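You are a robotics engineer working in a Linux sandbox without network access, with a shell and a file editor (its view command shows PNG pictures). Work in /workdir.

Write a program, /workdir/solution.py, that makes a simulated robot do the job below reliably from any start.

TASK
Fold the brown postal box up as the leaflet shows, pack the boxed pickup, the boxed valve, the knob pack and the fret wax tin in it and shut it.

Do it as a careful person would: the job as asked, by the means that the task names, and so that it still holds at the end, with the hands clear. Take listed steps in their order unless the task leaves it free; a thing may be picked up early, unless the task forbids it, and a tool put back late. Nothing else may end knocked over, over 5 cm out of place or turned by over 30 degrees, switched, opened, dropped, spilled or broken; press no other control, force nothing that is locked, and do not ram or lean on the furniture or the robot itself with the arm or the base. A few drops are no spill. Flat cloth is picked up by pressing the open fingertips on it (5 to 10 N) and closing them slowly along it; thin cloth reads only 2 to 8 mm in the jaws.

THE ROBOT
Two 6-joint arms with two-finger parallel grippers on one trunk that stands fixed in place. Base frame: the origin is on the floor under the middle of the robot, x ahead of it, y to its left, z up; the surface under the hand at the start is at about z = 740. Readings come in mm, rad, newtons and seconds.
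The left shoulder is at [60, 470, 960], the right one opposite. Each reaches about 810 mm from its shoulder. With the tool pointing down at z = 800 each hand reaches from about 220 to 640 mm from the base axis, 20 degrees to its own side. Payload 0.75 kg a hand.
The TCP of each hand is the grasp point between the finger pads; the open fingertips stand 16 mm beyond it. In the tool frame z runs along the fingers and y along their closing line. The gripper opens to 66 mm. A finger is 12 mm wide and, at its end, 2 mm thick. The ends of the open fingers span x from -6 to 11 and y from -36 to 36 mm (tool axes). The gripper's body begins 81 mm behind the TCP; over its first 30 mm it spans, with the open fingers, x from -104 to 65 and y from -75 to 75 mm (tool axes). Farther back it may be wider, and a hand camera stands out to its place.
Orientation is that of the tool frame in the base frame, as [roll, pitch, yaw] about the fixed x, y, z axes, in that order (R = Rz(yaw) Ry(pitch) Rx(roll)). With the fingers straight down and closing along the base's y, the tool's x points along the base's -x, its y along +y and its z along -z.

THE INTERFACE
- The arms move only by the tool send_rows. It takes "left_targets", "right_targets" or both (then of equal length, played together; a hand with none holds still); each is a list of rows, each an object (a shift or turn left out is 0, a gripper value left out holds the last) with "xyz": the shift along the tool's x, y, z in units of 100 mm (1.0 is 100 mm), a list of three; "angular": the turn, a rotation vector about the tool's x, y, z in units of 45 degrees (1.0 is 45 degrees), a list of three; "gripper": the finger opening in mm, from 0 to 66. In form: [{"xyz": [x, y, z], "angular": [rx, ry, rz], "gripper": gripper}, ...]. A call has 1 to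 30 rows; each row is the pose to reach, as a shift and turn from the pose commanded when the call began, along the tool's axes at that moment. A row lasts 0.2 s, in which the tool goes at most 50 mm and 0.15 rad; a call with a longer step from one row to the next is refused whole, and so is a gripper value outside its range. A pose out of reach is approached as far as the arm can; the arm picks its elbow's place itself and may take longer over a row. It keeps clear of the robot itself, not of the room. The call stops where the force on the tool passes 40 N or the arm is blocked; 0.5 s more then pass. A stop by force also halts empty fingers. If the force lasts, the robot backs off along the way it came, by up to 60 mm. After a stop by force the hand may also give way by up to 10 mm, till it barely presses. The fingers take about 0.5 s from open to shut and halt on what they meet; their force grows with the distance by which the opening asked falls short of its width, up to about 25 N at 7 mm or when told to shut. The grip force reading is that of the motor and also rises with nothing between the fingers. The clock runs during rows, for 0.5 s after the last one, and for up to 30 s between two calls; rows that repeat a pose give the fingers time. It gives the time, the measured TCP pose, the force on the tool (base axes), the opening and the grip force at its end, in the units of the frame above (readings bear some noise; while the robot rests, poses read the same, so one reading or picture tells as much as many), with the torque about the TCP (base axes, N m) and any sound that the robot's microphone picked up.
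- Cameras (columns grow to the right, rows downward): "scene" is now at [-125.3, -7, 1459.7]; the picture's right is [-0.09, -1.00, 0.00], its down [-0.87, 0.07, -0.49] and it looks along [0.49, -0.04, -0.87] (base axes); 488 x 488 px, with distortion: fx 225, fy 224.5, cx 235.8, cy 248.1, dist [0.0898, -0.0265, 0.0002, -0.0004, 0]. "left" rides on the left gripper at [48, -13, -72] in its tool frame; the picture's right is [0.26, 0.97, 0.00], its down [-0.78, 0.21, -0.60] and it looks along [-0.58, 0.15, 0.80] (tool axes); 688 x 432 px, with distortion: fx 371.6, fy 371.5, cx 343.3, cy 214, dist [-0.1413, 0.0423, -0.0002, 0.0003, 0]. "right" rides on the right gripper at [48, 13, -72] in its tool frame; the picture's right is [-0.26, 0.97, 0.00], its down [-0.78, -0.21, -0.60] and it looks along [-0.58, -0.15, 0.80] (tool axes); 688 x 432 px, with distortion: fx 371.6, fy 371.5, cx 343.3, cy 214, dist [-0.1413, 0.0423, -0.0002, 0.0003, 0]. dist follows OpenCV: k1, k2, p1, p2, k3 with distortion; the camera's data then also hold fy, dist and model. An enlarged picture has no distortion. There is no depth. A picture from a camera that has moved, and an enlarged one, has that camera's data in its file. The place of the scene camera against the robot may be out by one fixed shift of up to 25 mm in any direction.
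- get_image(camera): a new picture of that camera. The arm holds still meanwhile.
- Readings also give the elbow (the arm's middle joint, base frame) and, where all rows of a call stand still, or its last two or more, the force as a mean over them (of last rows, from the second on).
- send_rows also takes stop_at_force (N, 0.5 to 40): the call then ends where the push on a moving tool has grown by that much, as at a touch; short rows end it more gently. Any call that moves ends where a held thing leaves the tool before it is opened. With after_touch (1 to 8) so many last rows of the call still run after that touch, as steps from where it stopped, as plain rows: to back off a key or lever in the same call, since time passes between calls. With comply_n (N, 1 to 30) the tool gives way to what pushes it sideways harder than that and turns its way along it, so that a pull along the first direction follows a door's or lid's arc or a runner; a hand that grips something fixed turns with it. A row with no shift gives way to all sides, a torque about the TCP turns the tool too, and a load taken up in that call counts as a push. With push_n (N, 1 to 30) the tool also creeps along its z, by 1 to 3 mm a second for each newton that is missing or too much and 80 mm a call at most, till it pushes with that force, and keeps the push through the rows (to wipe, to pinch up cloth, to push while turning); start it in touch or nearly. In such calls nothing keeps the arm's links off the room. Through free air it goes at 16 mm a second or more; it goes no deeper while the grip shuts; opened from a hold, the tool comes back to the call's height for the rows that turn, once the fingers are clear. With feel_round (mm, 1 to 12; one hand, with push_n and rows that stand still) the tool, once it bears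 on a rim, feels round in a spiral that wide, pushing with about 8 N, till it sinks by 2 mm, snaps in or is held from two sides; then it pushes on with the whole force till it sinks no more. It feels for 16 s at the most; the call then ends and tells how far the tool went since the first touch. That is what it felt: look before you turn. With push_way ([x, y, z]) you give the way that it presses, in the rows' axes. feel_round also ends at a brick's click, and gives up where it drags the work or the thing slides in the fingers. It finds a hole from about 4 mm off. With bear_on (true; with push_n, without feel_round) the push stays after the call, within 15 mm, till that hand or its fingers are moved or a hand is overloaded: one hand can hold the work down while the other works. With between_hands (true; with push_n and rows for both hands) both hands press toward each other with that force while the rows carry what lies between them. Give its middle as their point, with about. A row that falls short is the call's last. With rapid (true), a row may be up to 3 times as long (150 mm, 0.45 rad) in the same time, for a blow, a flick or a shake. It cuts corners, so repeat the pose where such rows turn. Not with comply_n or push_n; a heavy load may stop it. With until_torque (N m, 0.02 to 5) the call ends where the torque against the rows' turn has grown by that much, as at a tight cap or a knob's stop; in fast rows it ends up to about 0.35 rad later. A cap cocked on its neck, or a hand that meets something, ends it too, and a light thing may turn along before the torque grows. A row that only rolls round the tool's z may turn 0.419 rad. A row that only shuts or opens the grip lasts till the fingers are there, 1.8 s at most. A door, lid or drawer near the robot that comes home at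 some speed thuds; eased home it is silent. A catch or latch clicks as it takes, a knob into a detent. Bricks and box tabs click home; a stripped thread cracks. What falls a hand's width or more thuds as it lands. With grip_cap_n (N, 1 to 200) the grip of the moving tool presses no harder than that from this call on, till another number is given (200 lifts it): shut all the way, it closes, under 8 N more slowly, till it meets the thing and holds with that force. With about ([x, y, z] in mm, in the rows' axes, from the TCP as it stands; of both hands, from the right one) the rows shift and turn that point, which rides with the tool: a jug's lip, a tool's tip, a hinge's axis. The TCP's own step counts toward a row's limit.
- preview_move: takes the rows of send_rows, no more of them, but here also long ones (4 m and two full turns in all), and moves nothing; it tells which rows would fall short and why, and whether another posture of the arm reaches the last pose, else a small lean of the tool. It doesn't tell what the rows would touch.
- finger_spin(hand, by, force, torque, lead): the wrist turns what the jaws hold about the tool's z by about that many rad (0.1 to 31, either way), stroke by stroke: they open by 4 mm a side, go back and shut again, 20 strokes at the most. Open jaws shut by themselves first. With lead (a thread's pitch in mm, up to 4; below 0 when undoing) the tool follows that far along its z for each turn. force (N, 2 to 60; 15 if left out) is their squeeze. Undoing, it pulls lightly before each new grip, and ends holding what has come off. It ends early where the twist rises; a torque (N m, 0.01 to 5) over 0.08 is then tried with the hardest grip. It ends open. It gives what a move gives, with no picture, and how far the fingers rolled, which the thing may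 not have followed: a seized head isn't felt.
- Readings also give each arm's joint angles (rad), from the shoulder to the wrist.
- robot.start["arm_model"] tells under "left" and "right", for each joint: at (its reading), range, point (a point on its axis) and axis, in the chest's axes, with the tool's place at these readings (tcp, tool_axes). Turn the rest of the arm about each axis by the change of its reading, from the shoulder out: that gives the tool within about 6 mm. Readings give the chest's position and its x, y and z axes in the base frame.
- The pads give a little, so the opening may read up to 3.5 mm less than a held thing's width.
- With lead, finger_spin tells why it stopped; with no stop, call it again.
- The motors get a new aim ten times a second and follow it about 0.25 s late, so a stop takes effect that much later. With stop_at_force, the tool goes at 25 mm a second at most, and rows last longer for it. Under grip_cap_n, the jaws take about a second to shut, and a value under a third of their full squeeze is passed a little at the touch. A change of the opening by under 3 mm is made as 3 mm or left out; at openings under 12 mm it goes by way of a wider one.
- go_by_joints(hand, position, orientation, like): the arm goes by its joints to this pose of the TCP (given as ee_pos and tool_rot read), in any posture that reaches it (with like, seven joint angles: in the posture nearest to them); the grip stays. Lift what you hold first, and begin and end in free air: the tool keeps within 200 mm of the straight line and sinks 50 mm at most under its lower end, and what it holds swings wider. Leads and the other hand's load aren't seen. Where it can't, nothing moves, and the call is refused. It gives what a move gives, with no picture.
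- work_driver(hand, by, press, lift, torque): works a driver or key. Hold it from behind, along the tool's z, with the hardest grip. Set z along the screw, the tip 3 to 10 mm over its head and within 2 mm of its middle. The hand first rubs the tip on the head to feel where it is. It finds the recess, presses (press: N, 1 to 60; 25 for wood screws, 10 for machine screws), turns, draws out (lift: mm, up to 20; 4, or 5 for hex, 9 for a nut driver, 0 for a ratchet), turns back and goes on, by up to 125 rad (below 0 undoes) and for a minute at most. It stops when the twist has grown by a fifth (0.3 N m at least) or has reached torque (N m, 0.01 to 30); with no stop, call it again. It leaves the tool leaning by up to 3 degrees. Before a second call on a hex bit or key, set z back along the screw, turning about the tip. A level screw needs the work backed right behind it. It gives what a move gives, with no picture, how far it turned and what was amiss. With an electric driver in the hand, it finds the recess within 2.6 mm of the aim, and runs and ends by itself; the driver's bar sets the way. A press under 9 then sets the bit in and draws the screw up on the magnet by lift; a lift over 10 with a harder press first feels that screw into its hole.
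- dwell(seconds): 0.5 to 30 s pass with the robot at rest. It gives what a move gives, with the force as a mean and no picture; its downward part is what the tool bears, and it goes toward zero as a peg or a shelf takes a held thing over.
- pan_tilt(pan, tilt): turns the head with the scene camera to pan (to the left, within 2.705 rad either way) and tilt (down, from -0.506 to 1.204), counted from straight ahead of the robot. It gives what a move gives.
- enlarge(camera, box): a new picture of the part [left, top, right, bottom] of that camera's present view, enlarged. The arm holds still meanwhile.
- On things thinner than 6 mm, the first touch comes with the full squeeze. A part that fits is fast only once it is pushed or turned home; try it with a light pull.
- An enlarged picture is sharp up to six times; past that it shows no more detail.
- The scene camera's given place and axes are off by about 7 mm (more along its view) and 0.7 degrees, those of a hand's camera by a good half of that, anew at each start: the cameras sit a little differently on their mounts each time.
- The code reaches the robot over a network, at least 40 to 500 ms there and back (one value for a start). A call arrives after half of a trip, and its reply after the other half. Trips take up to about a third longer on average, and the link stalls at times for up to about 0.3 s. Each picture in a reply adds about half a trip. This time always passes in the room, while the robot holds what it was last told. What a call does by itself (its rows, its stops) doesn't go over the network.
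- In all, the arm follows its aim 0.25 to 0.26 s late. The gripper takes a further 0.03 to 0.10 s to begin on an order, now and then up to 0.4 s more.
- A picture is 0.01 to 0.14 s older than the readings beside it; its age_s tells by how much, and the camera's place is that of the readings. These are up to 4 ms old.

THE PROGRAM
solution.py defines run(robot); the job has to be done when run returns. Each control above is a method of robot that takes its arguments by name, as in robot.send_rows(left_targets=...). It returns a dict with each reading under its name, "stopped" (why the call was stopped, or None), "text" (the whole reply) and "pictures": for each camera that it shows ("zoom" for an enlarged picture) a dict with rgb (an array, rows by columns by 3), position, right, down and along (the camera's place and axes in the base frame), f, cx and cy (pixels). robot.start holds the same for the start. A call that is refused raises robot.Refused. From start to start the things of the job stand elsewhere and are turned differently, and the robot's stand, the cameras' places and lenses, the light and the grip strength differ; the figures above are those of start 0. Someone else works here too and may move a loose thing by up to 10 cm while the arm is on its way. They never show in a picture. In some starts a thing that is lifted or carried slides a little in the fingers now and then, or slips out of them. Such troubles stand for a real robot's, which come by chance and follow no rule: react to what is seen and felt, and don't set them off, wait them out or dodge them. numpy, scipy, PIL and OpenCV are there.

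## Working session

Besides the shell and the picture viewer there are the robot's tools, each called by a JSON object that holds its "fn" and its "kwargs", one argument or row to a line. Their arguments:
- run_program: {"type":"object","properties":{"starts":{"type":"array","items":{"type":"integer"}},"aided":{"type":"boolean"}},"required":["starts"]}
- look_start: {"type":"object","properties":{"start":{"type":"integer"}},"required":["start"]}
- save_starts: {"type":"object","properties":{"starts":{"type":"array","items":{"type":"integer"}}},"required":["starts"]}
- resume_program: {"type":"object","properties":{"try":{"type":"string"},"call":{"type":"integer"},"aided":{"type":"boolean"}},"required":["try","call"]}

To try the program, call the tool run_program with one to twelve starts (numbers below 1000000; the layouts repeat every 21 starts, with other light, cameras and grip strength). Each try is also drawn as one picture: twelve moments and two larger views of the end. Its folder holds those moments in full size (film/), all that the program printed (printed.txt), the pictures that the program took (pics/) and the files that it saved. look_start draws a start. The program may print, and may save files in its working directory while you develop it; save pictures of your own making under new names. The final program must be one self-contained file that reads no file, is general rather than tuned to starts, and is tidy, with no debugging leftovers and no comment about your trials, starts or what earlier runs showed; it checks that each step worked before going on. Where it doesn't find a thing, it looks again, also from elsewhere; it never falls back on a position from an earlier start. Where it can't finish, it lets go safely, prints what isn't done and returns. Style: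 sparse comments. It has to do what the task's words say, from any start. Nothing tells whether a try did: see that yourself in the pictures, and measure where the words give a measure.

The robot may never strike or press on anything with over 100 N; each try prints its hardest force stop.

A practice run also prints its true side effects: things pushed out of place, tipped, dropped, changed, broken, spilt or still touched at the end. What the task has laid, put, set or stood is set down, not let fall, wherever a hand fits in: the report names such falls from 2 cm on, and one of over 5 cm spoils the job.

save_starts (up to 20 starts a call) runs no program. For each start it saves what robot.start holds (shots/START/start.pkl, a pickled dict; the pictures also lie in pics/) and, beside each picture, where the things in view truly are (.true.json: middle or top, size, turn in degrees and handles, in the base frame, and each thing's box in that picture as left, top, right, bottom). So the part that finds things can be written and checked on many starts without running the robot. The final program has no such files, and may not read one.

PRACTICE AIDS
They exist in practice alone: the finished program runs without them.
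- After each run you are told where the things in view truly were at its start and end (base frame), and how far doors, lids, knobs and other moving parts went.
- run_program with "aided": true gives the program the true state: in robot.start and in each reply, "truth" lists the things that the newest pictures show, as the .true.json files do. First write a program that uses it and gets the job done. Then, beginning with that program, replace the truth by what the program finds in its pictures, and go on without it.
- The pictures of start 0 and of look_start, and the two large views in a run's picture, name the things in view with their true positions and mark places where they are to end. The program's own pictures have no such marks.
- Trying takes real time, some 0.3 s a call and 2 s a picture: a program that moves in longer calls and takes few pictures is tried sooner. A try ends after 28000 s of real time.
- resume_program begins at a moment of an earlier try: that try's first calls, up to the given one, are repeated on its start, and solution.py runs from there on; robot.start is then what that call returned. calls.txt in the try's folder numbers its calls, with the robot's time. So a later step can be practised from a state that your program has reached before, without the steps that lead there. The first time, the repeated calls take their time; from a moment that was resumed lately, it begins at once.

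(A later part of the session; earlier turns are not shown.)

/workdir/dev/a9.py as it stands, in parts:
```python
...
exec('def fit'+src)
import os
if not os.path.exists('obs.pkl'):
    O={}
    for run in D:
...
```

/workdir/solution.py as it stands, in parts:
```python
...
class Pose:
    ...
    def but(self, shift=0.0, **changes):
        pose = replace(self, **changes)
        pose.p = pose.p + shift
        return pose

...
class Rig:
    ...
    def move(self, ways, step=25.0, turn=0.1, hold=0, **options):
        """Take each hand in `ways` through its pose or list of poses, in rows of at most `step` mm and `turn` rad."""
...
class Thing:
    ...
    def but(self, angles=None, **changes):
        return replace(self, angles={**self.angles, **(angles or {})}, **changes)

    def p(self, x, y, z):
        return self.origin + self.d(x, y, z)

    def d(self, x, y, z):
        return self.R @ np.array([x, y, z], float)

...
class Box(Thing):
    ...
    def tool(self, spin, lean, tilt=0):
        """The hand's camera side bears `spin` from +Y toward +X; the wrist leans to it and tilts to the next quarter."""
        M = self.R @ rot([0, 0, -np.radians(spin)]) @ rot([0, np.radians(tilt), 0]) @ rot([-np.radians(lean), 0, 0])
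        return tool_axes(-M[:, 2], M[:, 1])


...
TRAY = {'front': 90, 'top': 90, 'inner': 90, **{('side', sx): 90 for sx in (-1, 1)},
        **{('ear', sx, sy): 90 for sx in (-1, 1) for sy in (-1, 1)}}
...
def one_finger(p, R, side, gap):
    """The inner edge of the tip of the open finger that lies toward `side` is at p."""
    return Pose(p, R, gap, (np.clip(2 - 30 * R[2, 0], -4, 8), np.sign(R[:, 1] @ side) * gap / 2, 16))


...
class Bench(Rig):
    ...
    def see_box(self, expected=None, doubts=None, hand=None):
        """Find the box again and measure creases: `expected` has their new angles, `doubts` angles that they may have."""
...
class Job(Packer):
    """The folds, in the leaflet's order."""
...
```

```bash
cd /workdir/runs; ls | tail -14; for s in 25 31 33; do echo "=== $s"; awk '/STEP 9 /{f=1} /STEP 10 /{f=0} f' 048_start$s/log.txt | head -60 | cut -c1-230; done
```

```text
045_start29
046_start27
047_start22
047_start23
047_start25
047_start26
047_start33
047_start36
048_start25
048_start26
048_start31
048_start32
048_start33
048_start35
=== 25
259 ==== STEP 9 roll the front wall over t=589 cpu=26
260   m reach:725<park:751 l [ -3. 209. 130.] e[-1.3 -0.6 -1.1] g60.5/60 F[ 4. -4. -4.]
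261   m reach:726<park:751 l [ -3. 209. 130.] e[-1.1 -0.3 -1.2] g60.5/60 F[ 5. -4. -3.]
262   m reach:725<park:751 r [   1. -211.  130.] e[ 2.8  0.8 -1.5] g0.0/0 F[ 6.  4. -4.]
263   m reach:726<park:751 r [   1. -211.  130.] e[ 0.7 -0.9 -1.5] g0.0/0 F[ 7.  4. -2.]
264 SEE square_up:825<pin:801 [402.2 -31.6] 359.4 err[7.2 3.1] 0.2 s+=88 e+-=88(90) e++=88 s-=88 e--=88 e-+=88 
265   m reach:725<pin:804 l [  0.  70. 100.] e[ 0.5  2.2 -0.9] g0.0/0 F[-5.  5.  2.]
266   m reach:726<pin:804 l [ 0. 70. 24.] e[ 1.7  1.6 -1. ] g0.0/0 F[-6.  5.  4.]
267 SEE pin:805<fold_front:1274 [402.1 -31.5] 359.4 err[7.3 3.1] 0.3 s+=88 e+-=88(90) e++=88 s-=88 e--=88 e-+=88 
268   m pin:806<fold_front:1274 l [ 0. 60. 11.] e[ 0.7 -0.9 -0.8] g0.0/0 F[-4.  4.  3.]
269   m pin:807<fold_front:1274 l [ 0. 60.  3.] e[ 1.  -0.4 -1.2] g0.0/0 F[-5.  5. 15.]
270 SEE pin:809<fold_front:1274 [402.4 -31.9] 359.4 err[7.2 2.7] 0.2 s+=88 e+-=88(90) e++=88 s-=88 e--=88 e-+=88 
271   m reach:725<scoop:1095 r [  -0. -199.  100.] e[ 1.7 -0.5 -0.3] g59.8/60 F[-6. -4.  2.]
272   m reach:726<scoop:1095 r [  -0. -199.    8.] e[ 1.2 -1.5 -1. ] g59.8/60 F[1. 0. 3.]
273   m scoop:1096<crease_inner_wall:1196 r [   0. -193.    0.] e[ 1.3 -6.   2. ] g62.3/60 F[ -9. -22.  21.] l [-0. 60.  3.] e[ 1.5 -0.7 -1.1] g0.0/0 F[ 2.  6. 18.]
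274   m scoop:1099<crease_inner_wall:1196 r [  -0. -178.   44.] e[ 1.2 -2.9 -4.1] g61.6/60 F[ -4. -14.   2.]
275   m scoop:1102<crease_inner_wall:1196 r [  -0. -202.    9.] e[ 0.4  1.  -0.6] g59.8/60 F[1. 2. 2.] l [-0. 60.  3.] e[ 1.6 -0.5 -1.2] g0.0/0 F[-2.  2. 14.]
276 SEE scoop:1105<crease_inner_wall:1196 [402.9 -32.6] 359.5 err[7.5 3. ] 0.4 s+=88 e+-=88(90) e++=88 s-=88 e--=88(90) e-+=88 inner=7(1) | top=7
277   m reach:725<crease_inner_wall:1209 r [  -0. -204.   40.] e[ 1.6 -0.4  0.6] g59.8/60 F[1. 1. 2.]
278   m reach:726<crease_inner_wall:1209 r [  -0. -204.   14.] e[ 1.1 -0.7  0.8] g59.8/60 F[-6. -1.  3.]
279   m crease_inner_wall:1210<fold_front:1277 r [  -0. -186.    2.] e[ 4.2 -7.6  0.5] g59.8/60 F[ -9. -15.  15.]
281   m crease_inner_wall:1213<fold_front:1277 r [  0. -75.  88.] e[1.6 0.8 0.8] g14.5/14 F[ 7. 10. -2.]
282   m crease_inner_wall:1218<fold_front:1277 r [ -0. -74.  87.] e[ 0.9 -0.5 -0.5] g1.8/0 F[ 8. 12.  0.]
283   m crease_inner_wall:1220<fold_front:1277 r [   0. -116.   36.] e[1.  1.  2.3] g1.8/0 F[-5. -9.  5.]
285   m crease_inner_wall:1223<fold_front:1277 r [  -0. -124.   61.] e[ 0.8  0.7 -1.4] g1.8/0 F[6. 6. 0.]
286   m crease_inner_wall:1224<fold_front:1277 r [  -0. -124.   61.] e[ 1.1  0.4 -0.4] g29.7/30 F[ 3.  4. -3.]
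287   m reach:725<inspect:791 r [   0. -130.  170.] e[ 0.5 -1.3 -1.2] g0.0/0 F[-1. -1. -5.]
288   m reach:726<inspect:791 r [   0. -130.  170.] e[ 0.7 -1.1 -0.9] g0.0/0 F[-0. -0. -4.]
290 SEE inspect:792<see_front:1190 [402.8 -33.2] 359.3 err[7.3 2.8] 0.3 s+=88 e+-=88(90) e++=88 s-=88 e--=88 e-+=88 inner=58(13) front=31(27) top=11(58) 
291   m reach:725<roll_front:1245 r [  60. -170.  100.] e[ 0.1 -0.3 -1.4] g45.1/45 F[ 2. -0.  2.]
292   m reach:726<roll_front:1245 r [  60. -170.   21.] e[ 1.3 -1.6  0. ] g45.1/45 F[-7. -2.  3.]
293   m roll_front:1246<fold_front:1279 r [ 60. -86.  51.] e[ 2.4 -4.4 -2.6] g45.1/45 F[-6. -7.  4.]
294   m roll_front:1248<fold_front:1279 r [ 60. -48.  63.] e[ 4.1 -2.  -0.1] g42.5/43 F[-7. -7.  3.]
295   m roll_front:1248<fold_front:1279 r [ 60. -70.  23.] e[ 5.   1.4 16.5] g14.7/13 F[ 2. -1. 24.]
296 SEE seat_front:1256<fold_front:1280 [403.1 -32.9] 359.5 err[6.9 2.5] 0.4 s+=90 e+-=90(92) e++=90(86) s-=90 e--=90(92) e-+=90(87) inner=90(59) front=90 top=90(98) 
297   m seat_front:1261<fold_front:1280 r [ 60. -78.  24.] e[ 1.2  2.6 15.2] g14.7/0 F[-12. -10.  19.]
298   m seat_front:1262<fold_front:1280 l [-47. -75.  78.] e[-1.7  1.  -3.3] g0.0/0 F[-5.  8.  3.]
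299   m seat_front:1266<fold_front:1280 r [ 60. -78.  24.] e[ 1.7  2.9 15.5] g14.7/0 F[-10.  -7.  18.]
300   m seat_front:1267<fold_front:1280 l [-47. -75.  63.] e[-1.   0.1 -3.2] g0.0/0 F[-5.  5.  4.]
301   m seat_front:1266<fold_front:1280 r [ 60. -78.  24.] e[ 1.9  3.1 14.9] g14.7/0 F[-7. -6. 19.]
302   m seat_front:1267<fold_front:1280 l [-47. -75.  56.] e[-1.2  0.8 -2.7] g0.0/0 F[-4.  8. 17.]
303   m seat_front:1266<fold_front:1280 r [ 60. -78.  24.] e[ 3.   2.5 13.8] g15.4/0 F[-4. -2. 16.]
304   m seat_front:1267<fold_front:1280 l [-47. -75.  56.] e[-0.3  0.5 -2.1] g0.0/0 F[-1.  0. 20.]
305   m seat_front:1266<fold_front:1280 r [ 60. -78.  24.] e[ 4.   2.7 13.7] g15.6/0 F[-6. -5. 15.]
306   m seat_front:1267<fold_front:1280 l [-47. -75.  56.] e[-0.2  1.  -2.9] g0.0/0 F[-0. -2. 25.]
307   m seat_front:1266<fold_front:1280 r [ 60. -78.  24.] e[ 4.1  2.8 13.7] g15.6/0 F[-5. -3. 16.]
308   m seat_front:1267<fold_front:1280 l [-47. -75.  56.] e[-0.6  0.9 -2.3] g0.0/0 F[-2. -0. 28.]
309   m seat_front:1266<fold_front:1280 r [ 60. -78.  24.] e[ 4.4  3.  13.9] g15.6/0 F[-5. -3. 16.]
310   m seat_front:1267<fold_front:1280 l [-47. -75.  56.] e[-0.   1.5 -3.2] g0.0/0 F[ 1. -3. 31.]
311   m seat_front:1266<fold_front:1280 r [ 60. -78.  24.] e[ 4.4  4.3 13.9] g15.4/0 F[ 1.  1. 19.]
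312   m seat_front:1267<fold_front:1280 l [-47. -75.  63.] e[-1.9  2.3 -3.5] g0.0/0 F[ 2. -2. -4.]
313   m seat_front:1266<fold_front:1280 r [ 60. -78.  24.] e[ 4.4  4.8 13.7] g15.4/0 F[ 1.  1. 17.]
314   m seat_front:1267<fold_front:1280 l [-47. -75.  56.] e[-0.5  2.  -1.9] g0.0/0 F[-6.  9. 17.]
315   m seat_front:1266<fold_front:1280 r [ 60. -78.  24.] e[ 5.7  3.5 13.7] g15.4/0 F[ 1. -1. 15.]
316   m seat_front:1267<fold_front:1280 l [-47. -75.  56.] e[-1.2  0.8 -3. ] g0.0/0 F[-3.  2. 20.]
317   m seat_front:1266<fold_front:1280 r [ 60. -78.  24.] e[ 5.8  3.2 13.4] g15.6/0 F[-6. -6. 13.]
318   m seat_front:1267<fold_front:1280 l [-47. -75.  56.] e[-0.5  0.5 -1.9] g0.0/0 F[-4.  3. 24.]
319   m seat_front:1266<fold_front:1280 r [ 60. -78.  24.] e[ 5.7  3.1 12.9] g15.6/0 F[-5. -5. 14.]
320   m seat_front:1267<fold_front:1280 l [-47. -75.  56.] e[ 0.1  0.8 -2.7] g0.0/0 F[-2.  2. 28.]
321   m seat_front:1266<fold_front:1280 r [ 60. -78.  24.] e[ 6.4  3.2 13.3] g15.6/0 F[-3. -3. 14.]
=== 31
293 ==== STEP 9 roll the front wall over t=627 cpu=29
294   m reach:725<park:751 l [  4. 209. 130.] e[-1.1 -0.  -1.3] g60.0/60 F[-1. -0. -5.]
295   m reach:726<park:751 l [  4. 209. 130.] e[ 0.1  0.3 -0.8] g60.0/60 F[ 1.  0. -5.]
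296   m reach:725<park:751 r [  -2. -211.  130.] e[-1.2 -0.1 -2.5] g0.0/0 F[ 7.  3. -3.]
297   m reach:726<park:751 r [  -2. -211.  130.] e[-1.  -0.9 -2.1] g0.0/0 F[ 6.  3. -4.]
298 SEE square_up:825<pin:801 [401.2 -31.2] 0.8 err[0.8 0.3] -0.1 s+=88 e+-=88 e++=88 s-=88 e--=88(90) e-+=88 
299   m reach:725<pin:804 l [  0.  70. 100.] e[-0.5  0.4  0.2] g0.0/0 F[-5.  5.  3.]
300   m reach:726<pin:804 l [ 0. 70. 24.] e[-1.8 -0.2 -0.1] g0.0/0 F[-3.  4.  4.]
301 SEE pin:805<fold_front:1274 [401.2 -31.3] 0.8 err[0.8 0.1] -0.2 s+=88 e+-=88 e++=88 s-=88 e--=88(90) e-+=88 
302   m pin:806<fold_front:1274 l [ 0. 60. 11.] e[-1.8  0.5 -0.8] g0.0/0 F[-4.  4.  5.]
303   m pin:807<fold_front:1274 l [ 0. 60.  3.] e[-1.2 -1.3 -1.2] g0.0/0 F[-5.  4. 13.]
304 SEE pin:809<fold_front:1274 [401.4 -31.5] 0.8 err[0.6 0.2] 0.0 s+=88 e+-=88 e++=88 s-=88 e--=88(90) e-+=88 
305   m reach:725<scoop:1095 r [   0. -199.  100.] e[-1.6  0.2 -1.5] g60.0/60 F[-7. -4.  1.]
306   m reach:726<scoop:1095 r [   0. -199.    8.] e[-0.8  1.4  0.6] g60.0/60 F[1. 1. 3.]
307   m scoop:1096<crease_inner_wall:1196 r [   0. -193.    0.] e[-1.1 -3.   0.8] g62.2/60 F[-4. -9.  6.] l [-0. 60.  3.] e[-0.7 -1.6 -1.6] g0.0/0 F[-1.  7. 19.]
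308   m scoop:1099<crease_inner_wall:1196 r [   0. -175.   44.] e[ 0.3  0.3 -2.4] g62.4/60 F[ -7. -13.   4.]
309   m scoop:1102<crease_inner_wall:1196 r [   0. -202.    9.] e[ 0.9 -0.5 -0.1] g60.0/60 F[2. 0. 3.] l [-0. 60.  3.] e[-0.8 -1.3 -1.8] g0.0/0 F[-3.  2. 13.]
310 SEE scoop:1105<crease_inner_wall:1196 [402.2 -32. ] 1.0 err[0.8 0.2] -0.1 s+=88 e+-=88 e++=88 s-=88 e--=88(90) e-+=88 inner=11(1) | top=11
311   m reach:725<crease_inner_wall:1209 r [   0. -204.   40.] e[ 0.6 -0.2 -0.3] g60.0/60 F[1. 1. 3.]
312   m reach:726<crease_inner_wall:1209 r [   0. -204.   14.] e[2.  0.5 0.8] g60.0/60 F[-5. -1.  3.]
313   m crease_inner_wall:1210<fold_front:1277 r [   0. -186.    2.] e[ 0.8 -0.1  0.6] g60.0/60 F[-5. -3.  3.]
315   m crease_inner_wall:1213<fold_front:1277 r [  0. -75.  88.] e[ 1.1 -1.3 -1. ] g14.0/14 F[ 9. 11. -1.]
316   m crease_inner_wall:1218<fold_front:1277 r [ -0. -74.  87.] e[ 1.4 -1.7 -2.9] g2.0/0 F[ 9. 12. -0.]
317   m crease_inner_wall:1220<fold_front:1277 r [   0. -116.   36.] e[0.6 1.9 2.4] g2.0/0 F[-6. -9.  6.]
319   m crease_inner_wall:1223<fold_front:1277 r [  -0. -124.   61.] e[-0.1  1.7 -2.4] g2.0/0 F[8. 9. 0.]
320   m crease_inner_wall:1224<fold_front:1277 r [  -0. -124.   61.] e[-1.   0.9 -2.3] g30.0/30 F[ 8.  8. -3.]
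321   m reach:725<inspect:791 r [  -0. -130.  170.] e[-1.   0.2 -3.7] g0.0/0 F[-3. -0. -4.]
322   m reach:726<inspect:791 r [  -0. -130.  170.] e[ 0.2 -0.  -2. ] g0.0/0 F[-1. -2. -4.]
324 SEE inspect:792<see_front:1190 [401.9 -32.6] 0.7 err[0.5 0. ] -0.2 s+=88 e+-=88 e++=88 s-=88 e--=88 e-+=88 inner=57(8) front=34(30) top=11(60) 
325   m reach:725<roll_front:1245 r [  60. -170.  100.] e[-0.2 -0.8 -0.6] g45.0/45 F[1. 0. 2.]
326   m reach:726<roll_front:1245 r [  60. -170.   21.] e[-0.5 -1.3  0.3] g45.0/45 F[-8. -2.  4.]
327   m roll_front:1246<fold_front:1279 r [ 60. -86.  51.] e[ 1.5 -4.  -2. ] g45.2/45 F[-7. -7.  4.]
328   m roll_front:1248<fold_front:1279 r [ 60. -48.  63.] e[ 2.1 -1.4  0.1] g42.4/43 F[-8. -6.  4.]
329   m roll_front:1248<fold_front:1279 r [ 60. -70.  23.] e[ 4.   2.5 14.5] g15.2/13 F[-1. -3. 19.]
330 SEE seat_front:1256<fold_front:1280 [402.2 -32.3] 0.9 err[0.6 0.1] -0.1 s+=90 e+-=90 e++=90(88) s-=90 e--=90 e-+=90(87) inner=90(60) front=90 top=90(98) 
331   m seat_front:1261<fold_front:1280 r [ 60. -78.  24.] e[ 0.2  3.  13. ] g14.6/0 F[-15. -11.  16.]
332   m seat_front:1262<fold_front:1280 l [-47. -75.  78.] e[-1.   0.7 -1.8] g0.0/0 F[-5.  6.  3.]
333   m seat_front:1266<fold_front:1280 r [ 60. -78.  24.] e[ 0.8  3.4 13.3] g14.6/0 F[-9. -7. 15.]
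334   m seat_front:1267<fold_front:1280 l [-47. -75.  63.] e[-1.7 -1.9 -0.2] g0.0/0 F[-4.  5.  4.]
335   m seat_front:1266<fold_front:1280 r [ 60. -78.  24.] e[ 1.3  3.8 13.8] g14.6/0 F[-9. -6. 16.]
336   m seat_front:1267<fold_front:1280 l [-47. -75.  56.] e[ 0.2 -0.  -2.7] g0.0/0 F[-3.  3. 14.]
337   m seat_front:1266<fold_front:1280 r [ 60. -78.  24.] e[ 1.9  3.5 10.8] g16.0/0 F[-3.  0. 12.]
338   m seat_front:1267<fold_front:1280 l [-47. -75.  56.] e[-0.2  0.1 -3. ] g0.0/0 F[ 1. -2. 18.]
339   m seat_front:1266<fold_front:1280 r [ 60. -78.  24.] e[ 2.3  3.8 10.7] g16.0/0 F[-2. -1. 12.]
340   m seat_front:1267<fold_front:1280 l [-47. -75.  56.] e[ 0.5 -0.5 -2.9] g0.0/0 F[ 0. -2. 22.]
341   m seat_front:1266<fold_front:1280 r [ 60. -78.  24.] e[ 2.3  3.8 10.7] g16.2/0 F[-2. -0. 12.]
342   m seat_front:1267<fold_front:1280 l [-47. -75.  56.] e[ 0.6 -0.2 -2.4] g0.0/0 F[ 2. -4. 26.]
343   m seat_front:1266<fold_front:1280 r [ 60. -78.  24.] e[2.4 3.8 9.6] g16.2/0 F[-2. -0. 12.]
344   m seat_front:1267<fold_front:1280 l [-47. -75.  56.] e[ 0.7  0.1 -3.1] g0.0/0 F[ 3. -7. 29.]
345   m seat_front:1266<fold_front:1280 r [ 60. -78.  24.] e[2.4 3.8 9.6] g15.6/0 F[ 2.  2. 14.]
346   m seat_front:1267<fold_front:1280 l [-47. -75.  63.] e[-2.2  1.8 -6.3] g0.0/0 F[ 1. -2. -4.]
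347   m seat_front:1266<fold_front:1280 r [ 60. -78.  24.] e[ 2.7  4.8 10.8] g15.6/0 F[ 0.  1. 14.]
348   m seat_front:1267<fold_front:1280 l [-47. -75.  56.] e[-1.9  0.4 -2.3] g0.0/0 F[-5.  7. 17.]
349   m seat_front:1266<fold_front:1280 r [ 60. -78.  24.] e[ 2.8  4.  10.4] g16.0/0 F[-7. -4. 11.]
350   m seat_front:1267<fold_front:1280 l [-47. -75.  56.] e[-0.9 -0.3 -3.5] g0.0/0 F[-5.  5. 20.]
351   m seat_front:1266<fold_front:1280 r [ 60. -78.  24.] e[3.5 3.1 9.9] g16.0/0 F[-7. -4. 11.]
352   m seat_front:1267<fold_front:1280 l [-47. -75.  56.] e[-0.9 -0.2 -3.3] g0.0/0 F[-2.  0. 23.]
353   m seat_front:1266<fold_front:1280 r [ 60. -78.  24.] e[3.7 3.3 9.4] g16.2/0 F[-4. -2. 12.]
354   m seat_front:1267<fold_front:1280 l [-47. -75.  56.] e[-1.2 -1.3 -3.2] g0.0/0 F[-0. -1. 27.]
355   m seat_front:1266<fold_front:1280 r [ 60. -78.  24.] e[3.5 2.9 9.4] g16.2/0 F[-3. -2. 12.]
=== 33
281 ==== STEP 9 roll the front wall over t=597 cpu=26
282   m reach:725<park:751 l [ -2. 210. 130.] e[ 0.7 -0.1 -2.2] g60.2/60 F[ 5. -4. -3.]
283   m reach:726<park:751 l [ -2. 210. 130.] e[ 0.5 -0.  -1.3] g60.2/60 F[ 5. -3. -3.]
284   m reach:725<park:751 r [  -1. -210.  130.] e[-1.3 -0.3 -2. ] g0.0/0 F[ 7.  3. -3.]
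285   m reach:726<park:751 r [  -1. -210.  130.] e[-2.  -1.6 -1.6] g0.0/0 F[ 8.  4. -2.]
286 SEE square_up:825<pin:801 [403.  -31.6] -0.2 err[ 2.8 -0.7] 0.1 s+=88 e+-=88(90) e++=88 s-=88 e--=88 e-+=88 
287   m reach:725<pin:804 l [  0.  70. 100.] e[ 0.2  1.2 -1.3] g0.0/0 F[-6.  6.  1.]
288   m reach:726<pin:804 l [ 0. 70. 24.] e[-0.2 -0.7 -1.2] g0.0/0 F[-4.  5.  3.]
289 SEE pin:805<fold_front:1274 [403.  -31.6] -0.2 err[ 2.6 -0.5] 0.1 s+=88(86) e+-=88(90) e++=88 s-=88 e--=88 e-+=88 
290   m pin:806<fold_front:1274 l [ 0. 60. 11.] e[-0.3 -0.7 -0.7] g0.0/0 F[-5.  5.  4.]
291   m pin:807<fold_front:1274 l [ 0. 60.  3.] e[ 0.2 -0.8 -1.8] g0.0/0 F[-5.  3. 14.]
292 SEE pin:809<fold_front:1274 [403.  -31.7] -0.2 err[ 2.6 -0.2] 0.1 s+=88(86) e+-=88(90) e++=88 s-=88 e--=88(90) e-+=88 
293   m reach:725<scoop:1095 r [   0. -199.  100.] e[-1.7 -0.5 -0.2] g59.9/60 F[-6. -5.  1.]
294   m reach:726<scoop:1095 r [   0. -199.    8.] e[-0.9  1.2 -1.1] g59.9/60 F[1. 1. 3.]
295   m scoop:1096<crease_inner_wall:1196 r [   0. -193.    0.] e[-0.6  1.6  1.6] g61.3/60 F[ -7. -13.  12.] l [ 0. 60.  3.] e[ 0.6 -1.1 -1.6] g0.0/0 F[-3. 10. 21.]
296   m scoop:1099<crease_inner_wall:1196 r [  -0. -170.   44.] e[ 0.7 -4.4 -2.8] g62.4/60 F[ -8. -19.   9.]
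297   m scoop:1102<crease_inner_wall:1196 r [  -0. -202.    9.] e[-0.2  0.5 -0.4] g59.9/60 F[2. 2. 3.] l [ 0. 60.  3.] e[ 0.7 -1.1 -1.4] g0.0/0 F[-3.  4. 14.]
298 SEE scoop:1105<crease_inner_wall:1196 [403.5 -32.3] -0.0 err[ 2.9 -0.9] 0.3 s+=88(86) e+-=88(90) e++=88 s-=88 e--=88(90) e-+=88 inner=10 
299   m reach:725<crease_inner_wall:1209 r [  -0. -204.   40.] e[0.7 0.3 0.5] g59.9/60 F[2. 1. 3.]
300   m reach:726<crease_inner_wall:1209 r [  -0. -204.   14.] e[ 1.6 -0.1  0.9] g59.9/60 F[-4. -2.  3.]
301   m crease_inner_wall:1210<fold_front:1277 r [   0. -186.    2.] e[ 2.2 -1.8  0.5] g59.9/60 F[-4. -3.  3.]
303   m crease_inner_wall:1213<fold_front:1277 r [ -0. -75.  88.] e[ 0.6 -2.6 -1.8] g14.0/14 F[10. 11. -2.]
304   m crease_inner_wall:1218<fold_front:1277 r [ -0. -74.  87.] e[-0.1 -1.9 -4. ] g1.7/0 F[ 8. 13. -0.]
305   m crease_inner_wall:1220<fold_front:1277 r [  -0. -116.   36.] e[ 0.1 -4.6  3.6] g2.0/0 F[ -7. -14.   8.]
307   m crease_inner_wall:1223<fold_front:1277 r [   0. -124.   61.] e[-0.  -0.9 -1.8] g1.7/0 F[ 8.  8. -0.]
308   m crease_inner_wall:1224<fold_front:1277 r [   0. -124.   61.] e[-0.4 -1.2 -2.2] g29.7/30 F[ 7.  8. -3.]
309   m reach:725<inspect:791 r [   0. -130.  170.] e[-0.7 -0.6 -3.1] g0.0/0 F[-3. -1. -4.]
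310   m reach:726<inspect:791 r [   0. -130.  170.] e[-0.7 -0.6 -2.4] g0.0/0 F[-3. -2. -4.]
312 SEE inspect:792<see_front:1190 [404.1 -32.4] -0.2 err[ 2.8 -1. ] 0.1 s+=88(86) e+-=88(90) e++=88 s-=88 e--=88 e-+=88 inner=62 front=32 top=10(6) 
313   m reach:725<roll_front:1245 r [  60. -170.  100.] e[ 0.1 -1.1 -0.9] g45.4/45 F[3. 1. 2.]
314   m reach:726<roll_front:1245 r [  60. -170.   21.] e[-0.3  0.2 -0.5] g45.4/45 F[-7. -3.  3.]
315   m roll_front:1246<fold_front:1279 r [ 60. -86.  51.] e[ 1.4 -3.5 -2.2] g45.4/45 F[-8. -7.  3.]
316   m roll_front:1248<fold_front:1279 r [ 60. -48.  63.] e[ 0.4 -0.6  0.2] g42.3/43 F[-9. -7.  3.]
317   m roll_front:1248<fold_front:1279 r [ 60. -70.  23.] e[ 2.8  1.9 12.1] g14.6/13 F[-1. -1. 14.]
318 SEE seat_front:1256<fold_front:1280 [404.2 -32.2] 0.0 err[ 2.4 -1. ] 0.0 s+=90(87) e+-=90 e++=90(88) s-=90 e--=90 e-+=90(88) inner=90(126) front=90 top=90(36) 
319   m seat_front:1261<fold_front:1280 r [ 60. -78.  24.] e[-1.7  0.2  7.6] g10.6/0 F[-16. -10.  13.]
320   m seat_front:1262<fold_front:1280 l [-47. -75.  78.] e[-1.6  2.  -3.5] g0.0/0 F[-5.  7.  3.]
321   m seat_front:1266<fold_front:1280 r [ 60. -78.  24.] e[1.1 0.6 6.6] g9.0/0 F[-10.  -6.   9.]
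322   m seat_front:1267<fold_front:1280 l [-47. -75.  63.] e[ 0.2 -0.3 -2. ] g0.0/0 F[-4.  5.  4.]
323   m seat_front:1266<fold_front:1280 r [ 60. -78.  24.] e[ 2.4 -0.3  6.5] g8.4/0 F[-7. -4.  9.]
324   m seat_front:1267<fold_front:1280 l [-47. -75.  56.] e[-0.7 -1.1  0.5] g0.0/0 F[-4.  5. 17.]
325   m seat_front:1266<fold_front:1280 r [ 60. -78.  24.] e[ 3.  -0.5  6. ] g8.7/0 F[-0.  0. 10.]
326   m seat_front:1267<fold_front:1280 l [-47. -75.  56.] e[-1.7 -1.3 -0.7] g0.0/0 F[-2.  0. 19.]
327   m seat_front:1266<fold_front:1280 r [ 60. -78.  24.] e[ 3.  -0.5  4.8] g9.0/0 F[-4. -4.  6.]
328 HEARD ['heard: click, click'] move:255<seat_front:1267<fold_front:1280<logged:1531
328   m seat_front:1267<fold_front:1280 l [-47. -75.  56.] e[-0.5 -0.8 -1.5] g0.0/0 F[-1.  0. 24.]
329   m seat_front:1268<fold_front:1280 l [-47. -75.  88.] e[-1.  -0.6 -3.4] g0.0/0 F[ 5. -7. -6.]
330   m seat_front:1269<fold_front:1280 r [ 60. -78.  24.] e[ 2.7 -1.4  0.3] g59.6/60 F[-0.  0.  3.]
331   m seat_front:1270<fold_front:1280 l [-47.   5. 118.] e[-0.   0.4 -3.6] g0.0/0 F[ 5. -6. -5.]
332   m reach:725<park:751 l [ -2. 210. 130.] e[-0.3  0.1 -3. ] g0.0/0 F[ 0.  0. -5.]
333   m reach:726<park:751 l [ -2. 210. 130.] e[ 0.1  0.3 -2.6] g0.0/0 F[-0. -1. -5.]
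334   m reach:725<inspect:791 r [  -0. -130.  170.] e[-0.2 -0.2 -3.9] g0.0/0 F[ 9.  6. -0.]
335   m reach:726<inspect:791 r [  -0. -130.  170.] e[-0.5 -0.5 -3.5] g0.0/0 F[ 9.  8. -1.]
337 SEE inspect:792<see_front:1190 [408.5 -32.3] 0.9 err[ 2.5 -1.5] 0.1 s+=90 e+-=90 e++=90 s-=90 e--=90 e-+=90 inner=90(99) front=89 top=86(80) 
```

```bash
cd /workdir/dev; cat mk.py ed.py sum.py; cd ../runs; for s in 048_start25 048_start31 048_start32 048_start33 048_start35 047_start22 047_start23 047_start36; do echo $s; grep -E "SEE (scoop:[0-9]+<crease|inspect.*see_front|seat_front)" $s/log.txt | head -4 | sed 's/s+=.*e-+=[0-9()]*//' | cut -c1-200; done
```

```text
"""mk.py [final] | mk.py LAST [run step]: build solution.py"""
import sys,glob,pickle,lzma,base64
src=''.join(open(f).read() for f in sorted(glob.glob('/workdir/src/p[0-9]*.py')))
a=sys.argv[1:]
if a and a[0]!='final':
    res,first=None,0
    if len(a)>1:
        first=int(a[2]); z=pickle.load(open(glob.glob(f'/workdir/runs/{a[1]}*/snaps.pkl')[0],'rb'))[first]; res=base64.b64encode(z); print('call',pickle.loads(lzma.decompress(z))['n'])
    src+=open('/workdir/src/dbg0.py').read()+open('/workdir/src/dbg1.py').read()+f'FIRST={first}; LAST={a[0]}; TRIES_END=True\nRES={res!r}\n'
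open('/workdir/solution.py','w').write(src); compile(src,'s','exec')
P={k:f'/workdir/src/{v}.py' for k,v in {1:'p1_arm',2:'p2_things',3:'p3_see',4:'p4_job',5:'p5_fold','d':'dbg1'}.items()}
def sub(k,a,b):
    f=P[k]; s=open(f).read(); assert s.count(a)==1,(f,a,s.count(a)); open(f,'w').write(s.replace(a,b))
def between(k,a,b,new):
    f=P[k]; s=open(f).read(); i=s.index(a); j=s.index(b,i); open(f,'w').write(s[:i]+new+s[j:])
"""sum.py RUN: one line per step that matters"""
import sys,glob,re
for d in sorted(glob.glob(f'/workdir/runs/{sys.argv[1]}_*')):
    L=open(d+'/log.txt').read().split('\n'); print('##',d.split('/')[-1]); k=None; out=[]; last=''
    for l in L:
        m=re.match(r'(\d+) ==== STEP (\d+)',l)
        if m or ' END ' in l:
            if k is not None and 2<=k<=13 or k==18:
                key={2:'s\\+',3:'s-',4:'e\\+-',5:'e--',6:'e-\\+',7:'e\\+\\+',8:'zz',9:'s\\+|s-|front|top',10:'back|lid',11:'w\\+',12:'w-',13:'flap|w\\+|w-',18:'back|lid|flap'}[k]
                out.append(' '.join(re.findall(rf'(?<= )(?:{key})=\S+',last.split('|')[0]))+(f' x{sc}' if sc>1 else '')+(f' D{dr}' if dr else ''))
            if m: k=int(m[2]); sc=dr=0
        if ' SEE ' in l: last=l
        if re.search(r'  m scoop:\d+<.* r .* l |  m scoop:\d+<.* l .* r ',l): sc+=0.5
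        if re.search(r'SEE drag',l): dr+=1
        if re.search('FAILED|STOPPED|REFUSED|thud',l): print('  ',k,l[:230])
    print('  ','; '.join(o for o in out if o),L[-3][:30] if len(L)>3 else '')
048_start25
276 SEE scoop:1105<crease_inner_wall:1196 [402.9 -32.6] 359.5 err[7.5 3. ] 0.4  inner=7(1) | top=7
290 SEE inspect:792<see_front:1190 [402.8 -33.2] 359.3 err[7.3 2.8] 0.3  inner=58(13) front=31(27) top=11(58) 
296 SEE seat_front:1256<fold_front:1280 [403.1 -32.9] 359.5 err[6.9 2.5] 0.4  inner=90(59) front=90 top=90(98) 
355 SEE inspect:792<see_front:1190 [406.1 -38.1] 359.5 err[7.3 2.7] 0.2  inner=2(36) front=51 top=89(58) 
048_start31
310 SEE scoop:1105<crease_inner_wall:1196 [402.2 -32. ] 1.0 err[0.8 0.2] -0.1  inner=11(1) | top=11
324 SEE inspect:792<see_front:1190 [401.9 -32.6] 0.7 err[0.5 0. ] -0.2  inner=57(8) front=34(30) top=11(60) 
330 SEE seat_front:1256<fold_front:1280 [402.2 -32.3] 0.9 err[0.6 0.1] -0.1  inner=90(60) front=90 top=90(98) 
389 SEE inspect:792<see_front:1190 [405.5 -35.1] 1.1 err[0.4 0.1] -0.1  inner=5(36) front=50 top=90(61) 
048_start32
294 SEE scoop:1105<crease_inner_wall:1196 [405.  -32.3] 358.9 err[1.2 3.1] 0.3  inner=8(12) | top=5
308 SEE inspect:792<see_front:1190 [406. -33.] 358.8 err[1.  3.5] 0.3  inner=62 front=28(31) top=12(8) 
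314 SEE seat_front:1256<fold_front:1280 [406.1 -33.1] 358.9 err[0.9 3.1] 0.2  inner=90(129) front=90 top=90(29) 
337 SEE inspect:792<see_front:1190 [408.7 -32.3] 359.5 err[0.7 2.4] 0.2  inner=90(100) front=90 top=86(79) 
048_start33
298 SEE scoop:1105<crease_inner_wall:1196 [403.5 -32.3] -0.0 err[ 2.9 -0.9] 0.3  inner=10 
312 SEE inspect:792<see_front:1190 [404.1 -32.4] -0.2 err[ 2.8 -1. ] 0.1  inner=62 front=32 top=10(6) 
318 SEE seat_front:1256<fold_front:1280 [404.2 -32.2] 0.0 err[ 2.4 -1. ] 0.0  inner=90(126) front=90 top=90(36) 
337 SEE inspect:792<see_front:1190 [408.5 -32.3] 0.9 err[ 2.5 -1.5] 0.1  inner=90(99) front=89 top=86(80) 
048_start35
324 SEE scoop:1105<crease_inner_wall:1196 [403.5 -30.7] 358.5 err[-6.3  6. ] 0.6  inner=11(10) | top=4
338 SEE inspect:792<see_front:1190 [403.8 -30.6] 358.4 err[-6.3  5.8] 0.5  inner=60(62) front=30 top=11(8) 
344 SEE seat_front:1256<fold_front:1280 [404.  -30.3] 358.5 err[-6.2  6.1] 0.6  inner=90(127) front=90 top=90(33) 
361 SEE inspect:792<see_front:1190 [407.1 -29.5] 359.3 err[-6.6  5.9] 0.5  inner=90(100) front=89 top=86(79) 
047_start22
274 SEE scoop:1103<crease_inner_wall:1189 [402.1 -32.5] -0.3 err[ 1.7 -0.5] 0.2  e++=88(86) inner=14(9) | top=4
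288 SEE inspect:790<see_front:1183 [402.7 -32.5] -0.4 err[ 2.1 -0.5] 0.1  e++=88(86) inner=59(62) front=30 top=12(8) 
294 SEE seat_front:1249<fold_front:1273 [403.  -32.3] -0.2 err[ 1.8 -0.7] -0.0  e++=90(86) inner=90(129) front=90 top=90(31) 
313 SEE inspect:790<see_front:1183 [405.2 -32.9] 0.7 err[ 2.2 -0.5] -0.0  e++=90 inner=90(100) front=89 top=86(79) 
047_start23
409 SEE scoop:1103<crease_inner_wall:1189 [402.  -33.5] 0.3 err[8.2 0.7] 0.3  e++=73(91) inner=12(7) | top=5
423 SEE inspect:790<see_front:1183 [402.9 -34. ] 0.1 err[8.6 0.8] 0.2  e++=73(91) inner=59 front=32 top=10(9) 
429 SEE seat_front:1249<fold_front:1273 [403.1 -34.2] 0.1 err[8.5 0.6] 0.3  e++=90 inner=90(128) front=90 top=90(34) 
448 SEE inspect:790<see_front:1183 [406.6 -33.6] 0.7 err[8.5 0.8] 0.1  e++=90 inner=90(100) front=89 top=87(80) 
047_start36
276 SEE scoop:1103<crease_inner_wall:1189 [404.5  33. ] 181.4 err[ 2.9 -1. ] -0.4  e++=78(88) inner=12(8) 
290 SEE inspect:790<see_front:1183 [404.9  33.1] 181.5 err[ 2.6 -1. ] -0.2  e++=78(88) inner=59(63) front=32(34) top=12(6) 
296 SEE seat_front:1249<fold_front:1273 [405.3  32.9] 181.4 err[ 2.7 -1.1] -0.4  e++=90(88) inner=90(128) front=90 top=90(30) 
313 SEE inspect:790<see_front:1183 [409.3  31.7] 180.7 err[ 3.  -0.8] -0.2  e++=90 inner=90(100) front=89 top=85(79) 
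```

```bash
cd /workdir/dev; python3 - <<'E'
s=open('mk.py').read()
s=s.replace("open('/workdir/solution.py','w')","    import os\n    if os.path.exists('/workdir/src/exp.py'): src+=open('/workdir/src/exp.py').read()\nopen('/workdir/solution.py','w')")
open('mk.py','w').write(s)
E
cat > ../src/exp.py <<'E'
TRIES=1
def seat_front(self):
    front, back = self.box.hands
    self.box = self.box.but(TRAY)
    box = self.see_box()
    R=box.tool(-90,-9,-3); inward=box.d(0,1,0)
    def outer(z,gap): return one_finger(box.p(60,-84,z),R,-inward,gap)
    self.heard.clear()
    self.move({front:[outer(45,20),outer(45,46)]},hold=2); self.probe()
    self.move({front:outer(9,46)},step=6,hold=1); self.probe()
    for gap in (30,22,14,9):
        self.move({front:outer(9,gap)},step=3,hold=4); self.probe()
    self.move({front:outer(9,9).but(grip=0)},hold=8); self.probe()
    for f in (6,12):
        self.move({front:outer(9,9).but(grip=0,push=-f*inward)},hold=8); self.probe()
    self.move({front:outer(9,9).but(grip=0)},hold=2)
    self.move({front:outer(9,40)},hold=2); self.probe()
Job.seat_front=seat_front
E
python3 mk.py 9 048_start25 9; grep -n "" ../runs/048_start25/calls.txt | sed -n 258,262p | cut -c1-200
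```

```text
call 259
258:258 587.7 s send_rows
259:259 588.6 s send_rows
260:260 593.1 s send_rows
261:261 594.0 s send_rows
262:262 597.6 s send_rows
```

{"fn": "resume_program", "kwargs": {
  "try": "048_start25",
  "call": 259,
  "aided": true
}}

```text
start 25: the program ran to its end; ended at 722 s after 67 calls; force stops 0; side effects: none; picture: runs/049_start25/film.png
truly, at the start (base frame, mm): brown postal box middle [432.0, -72.0, 741.0], turned -7.0 degrees; boxed pickup middle [406.0, -391.0, 752.0], turned 162.0 degrees; brown postal box inside top [432.0, -71.0, 743.0], turned -7.0 degrees; boxed valve middle [554.0, -317.0, 753.0], turned 7.0 degrees; knob pack middle [558.0, 336.0, 751.0], turned 116.0 degrees; fret wax tin middle [275.0, 217.0, 750.0], turned -134.0 degrees; brown postal box left lid wing middle [347.0, 155.0, 741.0], turned to 0.0 degrees (shut 90.0, open 0.0); brown postal box left back ear middle [323.0, 50.0, 741.0], turned to 0.0 degrees (shut 90.0, open 0.0); brown postal box lid middle [458.0, 137.0, 741.0], turned to 0.0 degrees (shut 90.0, open 0.0); brown postal box back wall middle [445.0, 35.0, 741.0], turned to -0.0 degrees (shut 90.0, open 0.0); brown postal box inner wall middle [411.0, -239.0, 741.0], turned to -0.0 degrees (shut 90.0, open 0.0); brown postal box wall top middle [415.0, -209.0, 741.0], turned to -0.0 degrees (shut 90.0, open 0.0); brown postal box left front ear middle [297.0, -164.0, 741.0], turned to -0.0 degrees (shut 90.0, open 0.0); brown postal box front wall middle [419.0, -180.0, 741.0], turned to -0.0 degrees (shut 90.0, open 0.0); brown postal box left side middle [310.0, -57.0, 741.0], turned to 0.0 degrees (shut 90.0, open 0.0); brown postal box lid flap middle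 [470.0, 235.0, 741.0], turned to 0.0 degrees (shut 90.0, open 0.0)
truly, at the end (base frame, mm): brown postal box middle [376.0, -62.0, 741.0], turned 14.0 degrees; boxed pickup middle [406.0, -391.0, 752.0], turned 162.0 degrees; brown postal box inside top [376.0, -60.0, 743.0], turned 14.0 degrees; boxed valve middle [554.0, -317.0, 753.0], turned 7.0 degrees; knob pack middle [558.0, 336.0, 751.0], turned 116.0 degrees; fret wax tin middle [364.0, 437.0, 750.0], turned -74.0 degrees; brown postal box inner wall middle [407.0, -185.0, 813.0], turned to 19.1 degrees (shut 90.0, open 0.0); brown postal box right back ear middle [428.0, 34.0, 774.0], turned to 85.0 degrees (shut 90.0, open 0.0); brown postal box wall top middle [405.0, -176.0, 785.0], turned to 7.0 degrees (shut 90.0, open 0.0); brown postal box right front ear middle [467.0, -121.0, 774.0], turned to 88.1 degrees (shut 90.0, open 0.0); brown postal box back wall middle [350.0, 43.0, 745.0], turned to 7.5 degrees (shut 90.0, open 0.0); brown postal box front wall middle [400.0, -158.0, 762.0], turned to 49.1 degrees (shut 90.0, open 0.0); brown postal box left back ear middle [291.0, 0.0, 769.0], turned to 85.9 degrees (shut 90.0, open 0.0); brown postal box lid middle [326.0, 142.0, 758.0], turned to -0.7 degrees (shut 90.0, open 0.0); brown postal box right side middle [475.0, -37.0, 768.0], turned to 77.8 degrees (shut 90.0, open 0.0); brown postal box right lid wing middle [434.0, 173.0, 758.0], turned to 0.6 degrees (shut 90.0, open 0.0)
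truly, parts that move: brown postal box left lid wing turns from 90 (shut) to 0 (open) degrees: 0 at the start, 0 to 0.4 on the way, 0.3 at the end; brown postal box left back ear turns from 90 (shut) to 0 (open) degrees: 0 at the start, -50.7 to 153.1 on the way, 85.9 at the end; brown postal box lid turns from 90 (shut) to 0 (open) degrees: 0 at the start, -0.7 to 4.2 on the way, -0.7 at the end; brown postal box back wall turns from 90 (shut) to 0 (open) degrees: -0 at the start, -0 to 21.2 on the way, 7.5 at the end; brown postal box inner wall turns from 90 (shut) to 0 (open) degrees: -0 at the start, -10 to 130.8 on the way, 19.1 at the end; brown postal box wall top turns from 90 (shut) to 0 (open) degrees: -0 at the start, -0.2 to 23.4 on the way, 7 at the end; brown postal box left front ear turns from 90 (shut) to 0 (open) degrees: -0 at the start, -50.8 to 157.3 on the way, 88.9 at the end; brown postal box front wall turns from 90 (shut) to 0 (open) degrees: -0 at the start, -0.1 to 90.5 on the way, 49.1 at the end
roll the front wall over: stopped in row 14 (right hand): the arm was blocked; the commanded pose is now the measured one
GAVE UP at 9 roll the front wall over
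```

```bash
cd /workdir/runs; sed 's/s+=.*e-+=[0-9()]*//' 049_start25/log.txt | sed -n '12,80p' | cut -c1-220
```

```text
270 SEE pin:809<fold_front:1274 [402.9 -32.1] 359.5 err[7.4 2.9] 0.2  
271   m reach:725<scoop:1095 r [   0. -199.  100.] e[ 1.  -0.  -0.4] g59.8/60 F[-5. -5.  0.]
272   m reach:726<scoop:1095 r [   0. -199.    8.] e[ 0.3 -1.   0.2] g59.8/60 F[2. 1. 2.]
273   m scoop:1096<crease_inner_wall:1196 r [  -0. -193.    0.] e[ 0.5 -1.2  1.4] g61.6/60 F[ -7. -16.  15.] l [-0. 60.  3.] e[ 1.1 -0.8 -1. ] g0.0/0 F[ 2.  7. 19.]
274   m scoop:1099<crease_inner_wall:1196 r [   0. -173.   44.] e[ 0.7 -4.7 -3.9] g62.0/60 F[ -4. -17.   6.]
275   m scoop:1102<crease_inner_wall:1196 r [   0. -202.    9.] e[-0.4  1.1 -0.8] g59.8/60 F[2. 1. 3.] l [-0. 60.  3.] e[ 1.  -1.2 -0.6] g0.0/0 F[-2.  1. 13.]
276 SEE scoop:1105<crease_inner_wall:1196 [403.7 -33.3] 359.6 err[7.5 2.9] 0.2  inner=12(9) | top=4
277   m reach:725<crease_inner_wall:1209 r [   0. -204.   40.] e[ 0.9 -0.1 -0.1] g59.8/60 F[1. 1. 2.]
278   m reach:726<crease_inner_wall:1209 r [   0. -204.   14.] e[ 1.1 -1.3  0.8] g59.8/60 F[-5. -2.  5.]
279   m crease_inner_wall:1210<fold_front:1277 r [   0. -186.    2.] e[ 4.  -6.3  0.7] g59.8/60 F[ -8. -15.  14.]
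281   m crease_inner_wall:1213<fold_front:1277 r [ -0. -75.  88.] e[1.  0.6 0.7] g14.5/14 F[ 8. 11. -1.]
282   m crease_inner_wall:1218<fold_front:1277 r [ -0. -74.  87.] e[ 0.7 -0.8 -0.9] g1.8/0 F[5. 8. 0.]
283   m crease_inner_wall:1220<fold_front:1277 r [   0. -116.   36.] e[ 1.6 -3.6  3.2] g2.0/0 F[ -9. -17.   7.]
285   m crease_inner_wall:1223<fold_front:1277 r [   0. -124.   61.] e[ 1.1 -1.7 -1. ] g2.0/0 F[4. 5. 0.]
286   m crease_inner_wall:1224<fold_front:1277 r [   0. -124.   61.] e[ 1.  -0.9 -0.9] g29.7/30 F[ 4.  4. -3.]
287   m reach:725<inspect:791 r [  -0. -130.  170.] e[ 0.1 -1.5 -1.4] g0.0/0 F[-2. -1. -4.]
288   m reach:726<inspect:791 r [  -0. -130.  170.] e[ 0.5 -1.  -0.4] g0.0/0 F[-1. -1. -3.]
290 SEE inspect:792<see_front:1190 [404.5 -33. ] 359.6 err[7.7 2.8] 0.2  inner=61(62) front=29(31) top=11(7) 
291   m reach:725<roll_front:1245 r [  60. -170.  100.] e[ 0.4  0.1 -0.7] g45.1/45 F[2. 0. 2.]
292   m reach:726<roll_front:1245 r [  60. -170.   21.] e[ 0.1 -1.5  0.3] g45.1/45 F[-7. -2.  3.]
293   m roll_front:1246<fold_front:1279 r [ 60. -86.  51.] e[ 1.5 -4.  -3.1] g45.1/45 F[-7. -5.  3.]
294   m roll_front:1248<fold_front:1279 r [ 60. -48.  63.] e[ 2.9 -1.6 -0.9] g42.0/43 F[-8. -7.  2.]
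295   m roll_front:1248<fold_front:1279 r [ 60. -70.  23.] e[ 5.2  0.8 16.5] g15.2/13 F[-3. -4. 19.]
296 SEE seat_front:1543<fold_front:1280 [404.6 -32.7] 359.9 err[7.2 2.7] 0.2  inner=90(131) front=90 top=90(23) 
297   m seat_front:1547<fold_front:1280 r [ 60. -84.  45.] e[-0.2 -3.1 -2.8] g46.6/46 F[-11. -11.   2.]
298 PROBE seat_front:1547<fold_front:1280 front=86.8 top=12.5 inner=103.3 s-=88.4 e--=89.7 e-+=87.3 s+=87.5 e+-=89.3 e++=86.5 [(24.3, 0.0), (1.0, 46.6)]
299   m seat_front:1548<fold_front:1280 r [ 60. -84.   9.] e[-1.1 -4.9 -5.4] g46.6/46 F[-7. -8.  3.]
300 PROBE seat_front:1548<fold_front:1280 front=77.7 top=9.1 inner=73.1 s-=88.4 e--=89.2 e-+=87.3 s+=87.3 e+-=88.8 e++=86.4 [(24.9, 0.0), (0.6, 46.6)]
301   m seat_front:1550<fold_front:1280 r [ 60. -84.   9.] e[-1.1 -2.1 -6.1] g40.7/30 F[11. 10. -0.]
302 PROBE seat_front:1550<fold_front:1280 front=74.5 top=3.4 inner=84.6 s-=88.4 e--=89.2 e-+=87.3 s+=87.3 e+-=88.8 e++=86.4 [(25.2, 0.0), (31.0, 40.7)]
303   m seat_front:1550<fold_front:1280 r [ 60. -84.   9.] e[-0.7 -1.4 -6.2] g40.5/22 F[11. 10. -0.]
304 PROBE seat_front:1550<fold_front:1280 front=70.9 top=5.4 inner=85.8 s-=88.4 e--=89.2 e-+=87.3 s+=87.3 e+-=88.8 e++=86.4 [(24.7, 0.0), (30.2, 40.5)]
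305   m seat_front:1550<fold_front:1280 r [ 60. -84.   9.] e[-1.3  0.9 -4.9] g40.5/14 F[11. 11.  0.]
306 PROBE seat_front:1550<fold_front:1280 front=68.0 top=7.2 inner=85.9 s-=88.4 e--=89.2 e-+=87.3 s+=87.3 e+-=88.8 e++=86.4 [(24.7, 0.0), (30.7, 40.5)]
307   m seat_front:1550<fold_front:1280 r [ 60. -84.   9.] e[-1.3  2.2 -3.9] g40.5/9 F[12. 11. -0.]
308 PROBE seat_front:1550<fold_front:1280 front=66.8 top=7.6 inner=86.2 s-=88.4 e--=89.2 e-+=87.3 s+=87.3 e+-=88.8 e++=86.4 [(24.4, 0.0), (30.4, 40.5)]
309   m seat_front:1551<fold_front:1280 r [ 60. -84.   9.] e[-1.6  1.9 -3.8] g40.5/0 F[10. 10.  0.]
310 PROBE seat_front:1551<fold_front:1280 front=66.3 top=7.6 inner=86.3 s-=88.4 e--=89.2 e-+=87.3 s+=87.3 e+-=88.8 e++=86.4 [(24.6, 0.0), (30.3, 40.5)]
311   m seat_front:1553<fold_front:1280 r [ 60. -84.   9.] e[-1.4  0.3 -2.1] g40.5/0 F[ 4. 11. -4.]
312 PROBE seat_front:1553<fold_front:1280 front=64.2 top=8.3 inner=87.1 back=2.2 s-=88.4 e--=89.2 e-+=87.3 s+=87.3 e+-=88.8 e++=86.4 [(24.5, 0.0), (30.1, 40.5)]
313   m seat_front:1553<fold_front:1280 r [ 60. -84.   9.] e[ 1.  -6.8 -0.8] g40.5/0 F[ 2. 13. -2.]
314 PROBE seat_front:1553<fold_front:1280 front=64.7 top=8.4 inner=86.7 back=2.4 s-=88.4 e--=89.2 e-+=87.3 s+=87.3 e+-=88.8 e++=86.4 [(24.7, 0.0), (30.2, 40.5)]
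315   m seat_front:1554<fold_front:1280 r [ 60. -84.   9.] e[ 1.3 -4.3 -0.8] g40.5/0 F[ 4.  2. -3.]
316   m seat_front:1555<fold_front:1280 r [ 60. -84.   9.] e[ 2.8 -8.4 -4.3] g40.5/40 F[-11. -14.   1.]
317 PROBE seat_front:1555<fold_front:1280 front=80.4 inner=81.4 s-=88.4 e--=89.2 e-+=87.3 s+=87.3 e+-=88.8 e++=86.4 [(24.8, 0.0), (30.1, 40.5)]
318 STOPPED stopped in row 14 (right hand): the arm was blocked; the commanded pose is now the measured one move:255<reach:725<inspect:791<see_front:1190
320 FAILED stopped in row 14 (right hand): the arm was blocked; the commanded pose is now the measured one | fold_front:1281 see_front:1190 inspect:791 reach:725 move:260
321 STOPPED stopped in row 8 (right hand): the held thing left the tool; the commanded pose is now the measured one move:255<withdraw:760
324   m withdraw:760 l [-12.  83. 130.] e[-1.1  0.2 -2.2] g0.0/0 F[-1.  1. -5.]
325   m withdraw:760 r [ 40. -96. 168.] e[-0.7 -0.5 -0.4] g57.9/58 F[-1. -1. -4.]
325 END t=722
326 truth front=49 top=7 inner=19 back=8 lid=-1 e-+=86 s+=78 w+=1 e+-=88 e++=85
```

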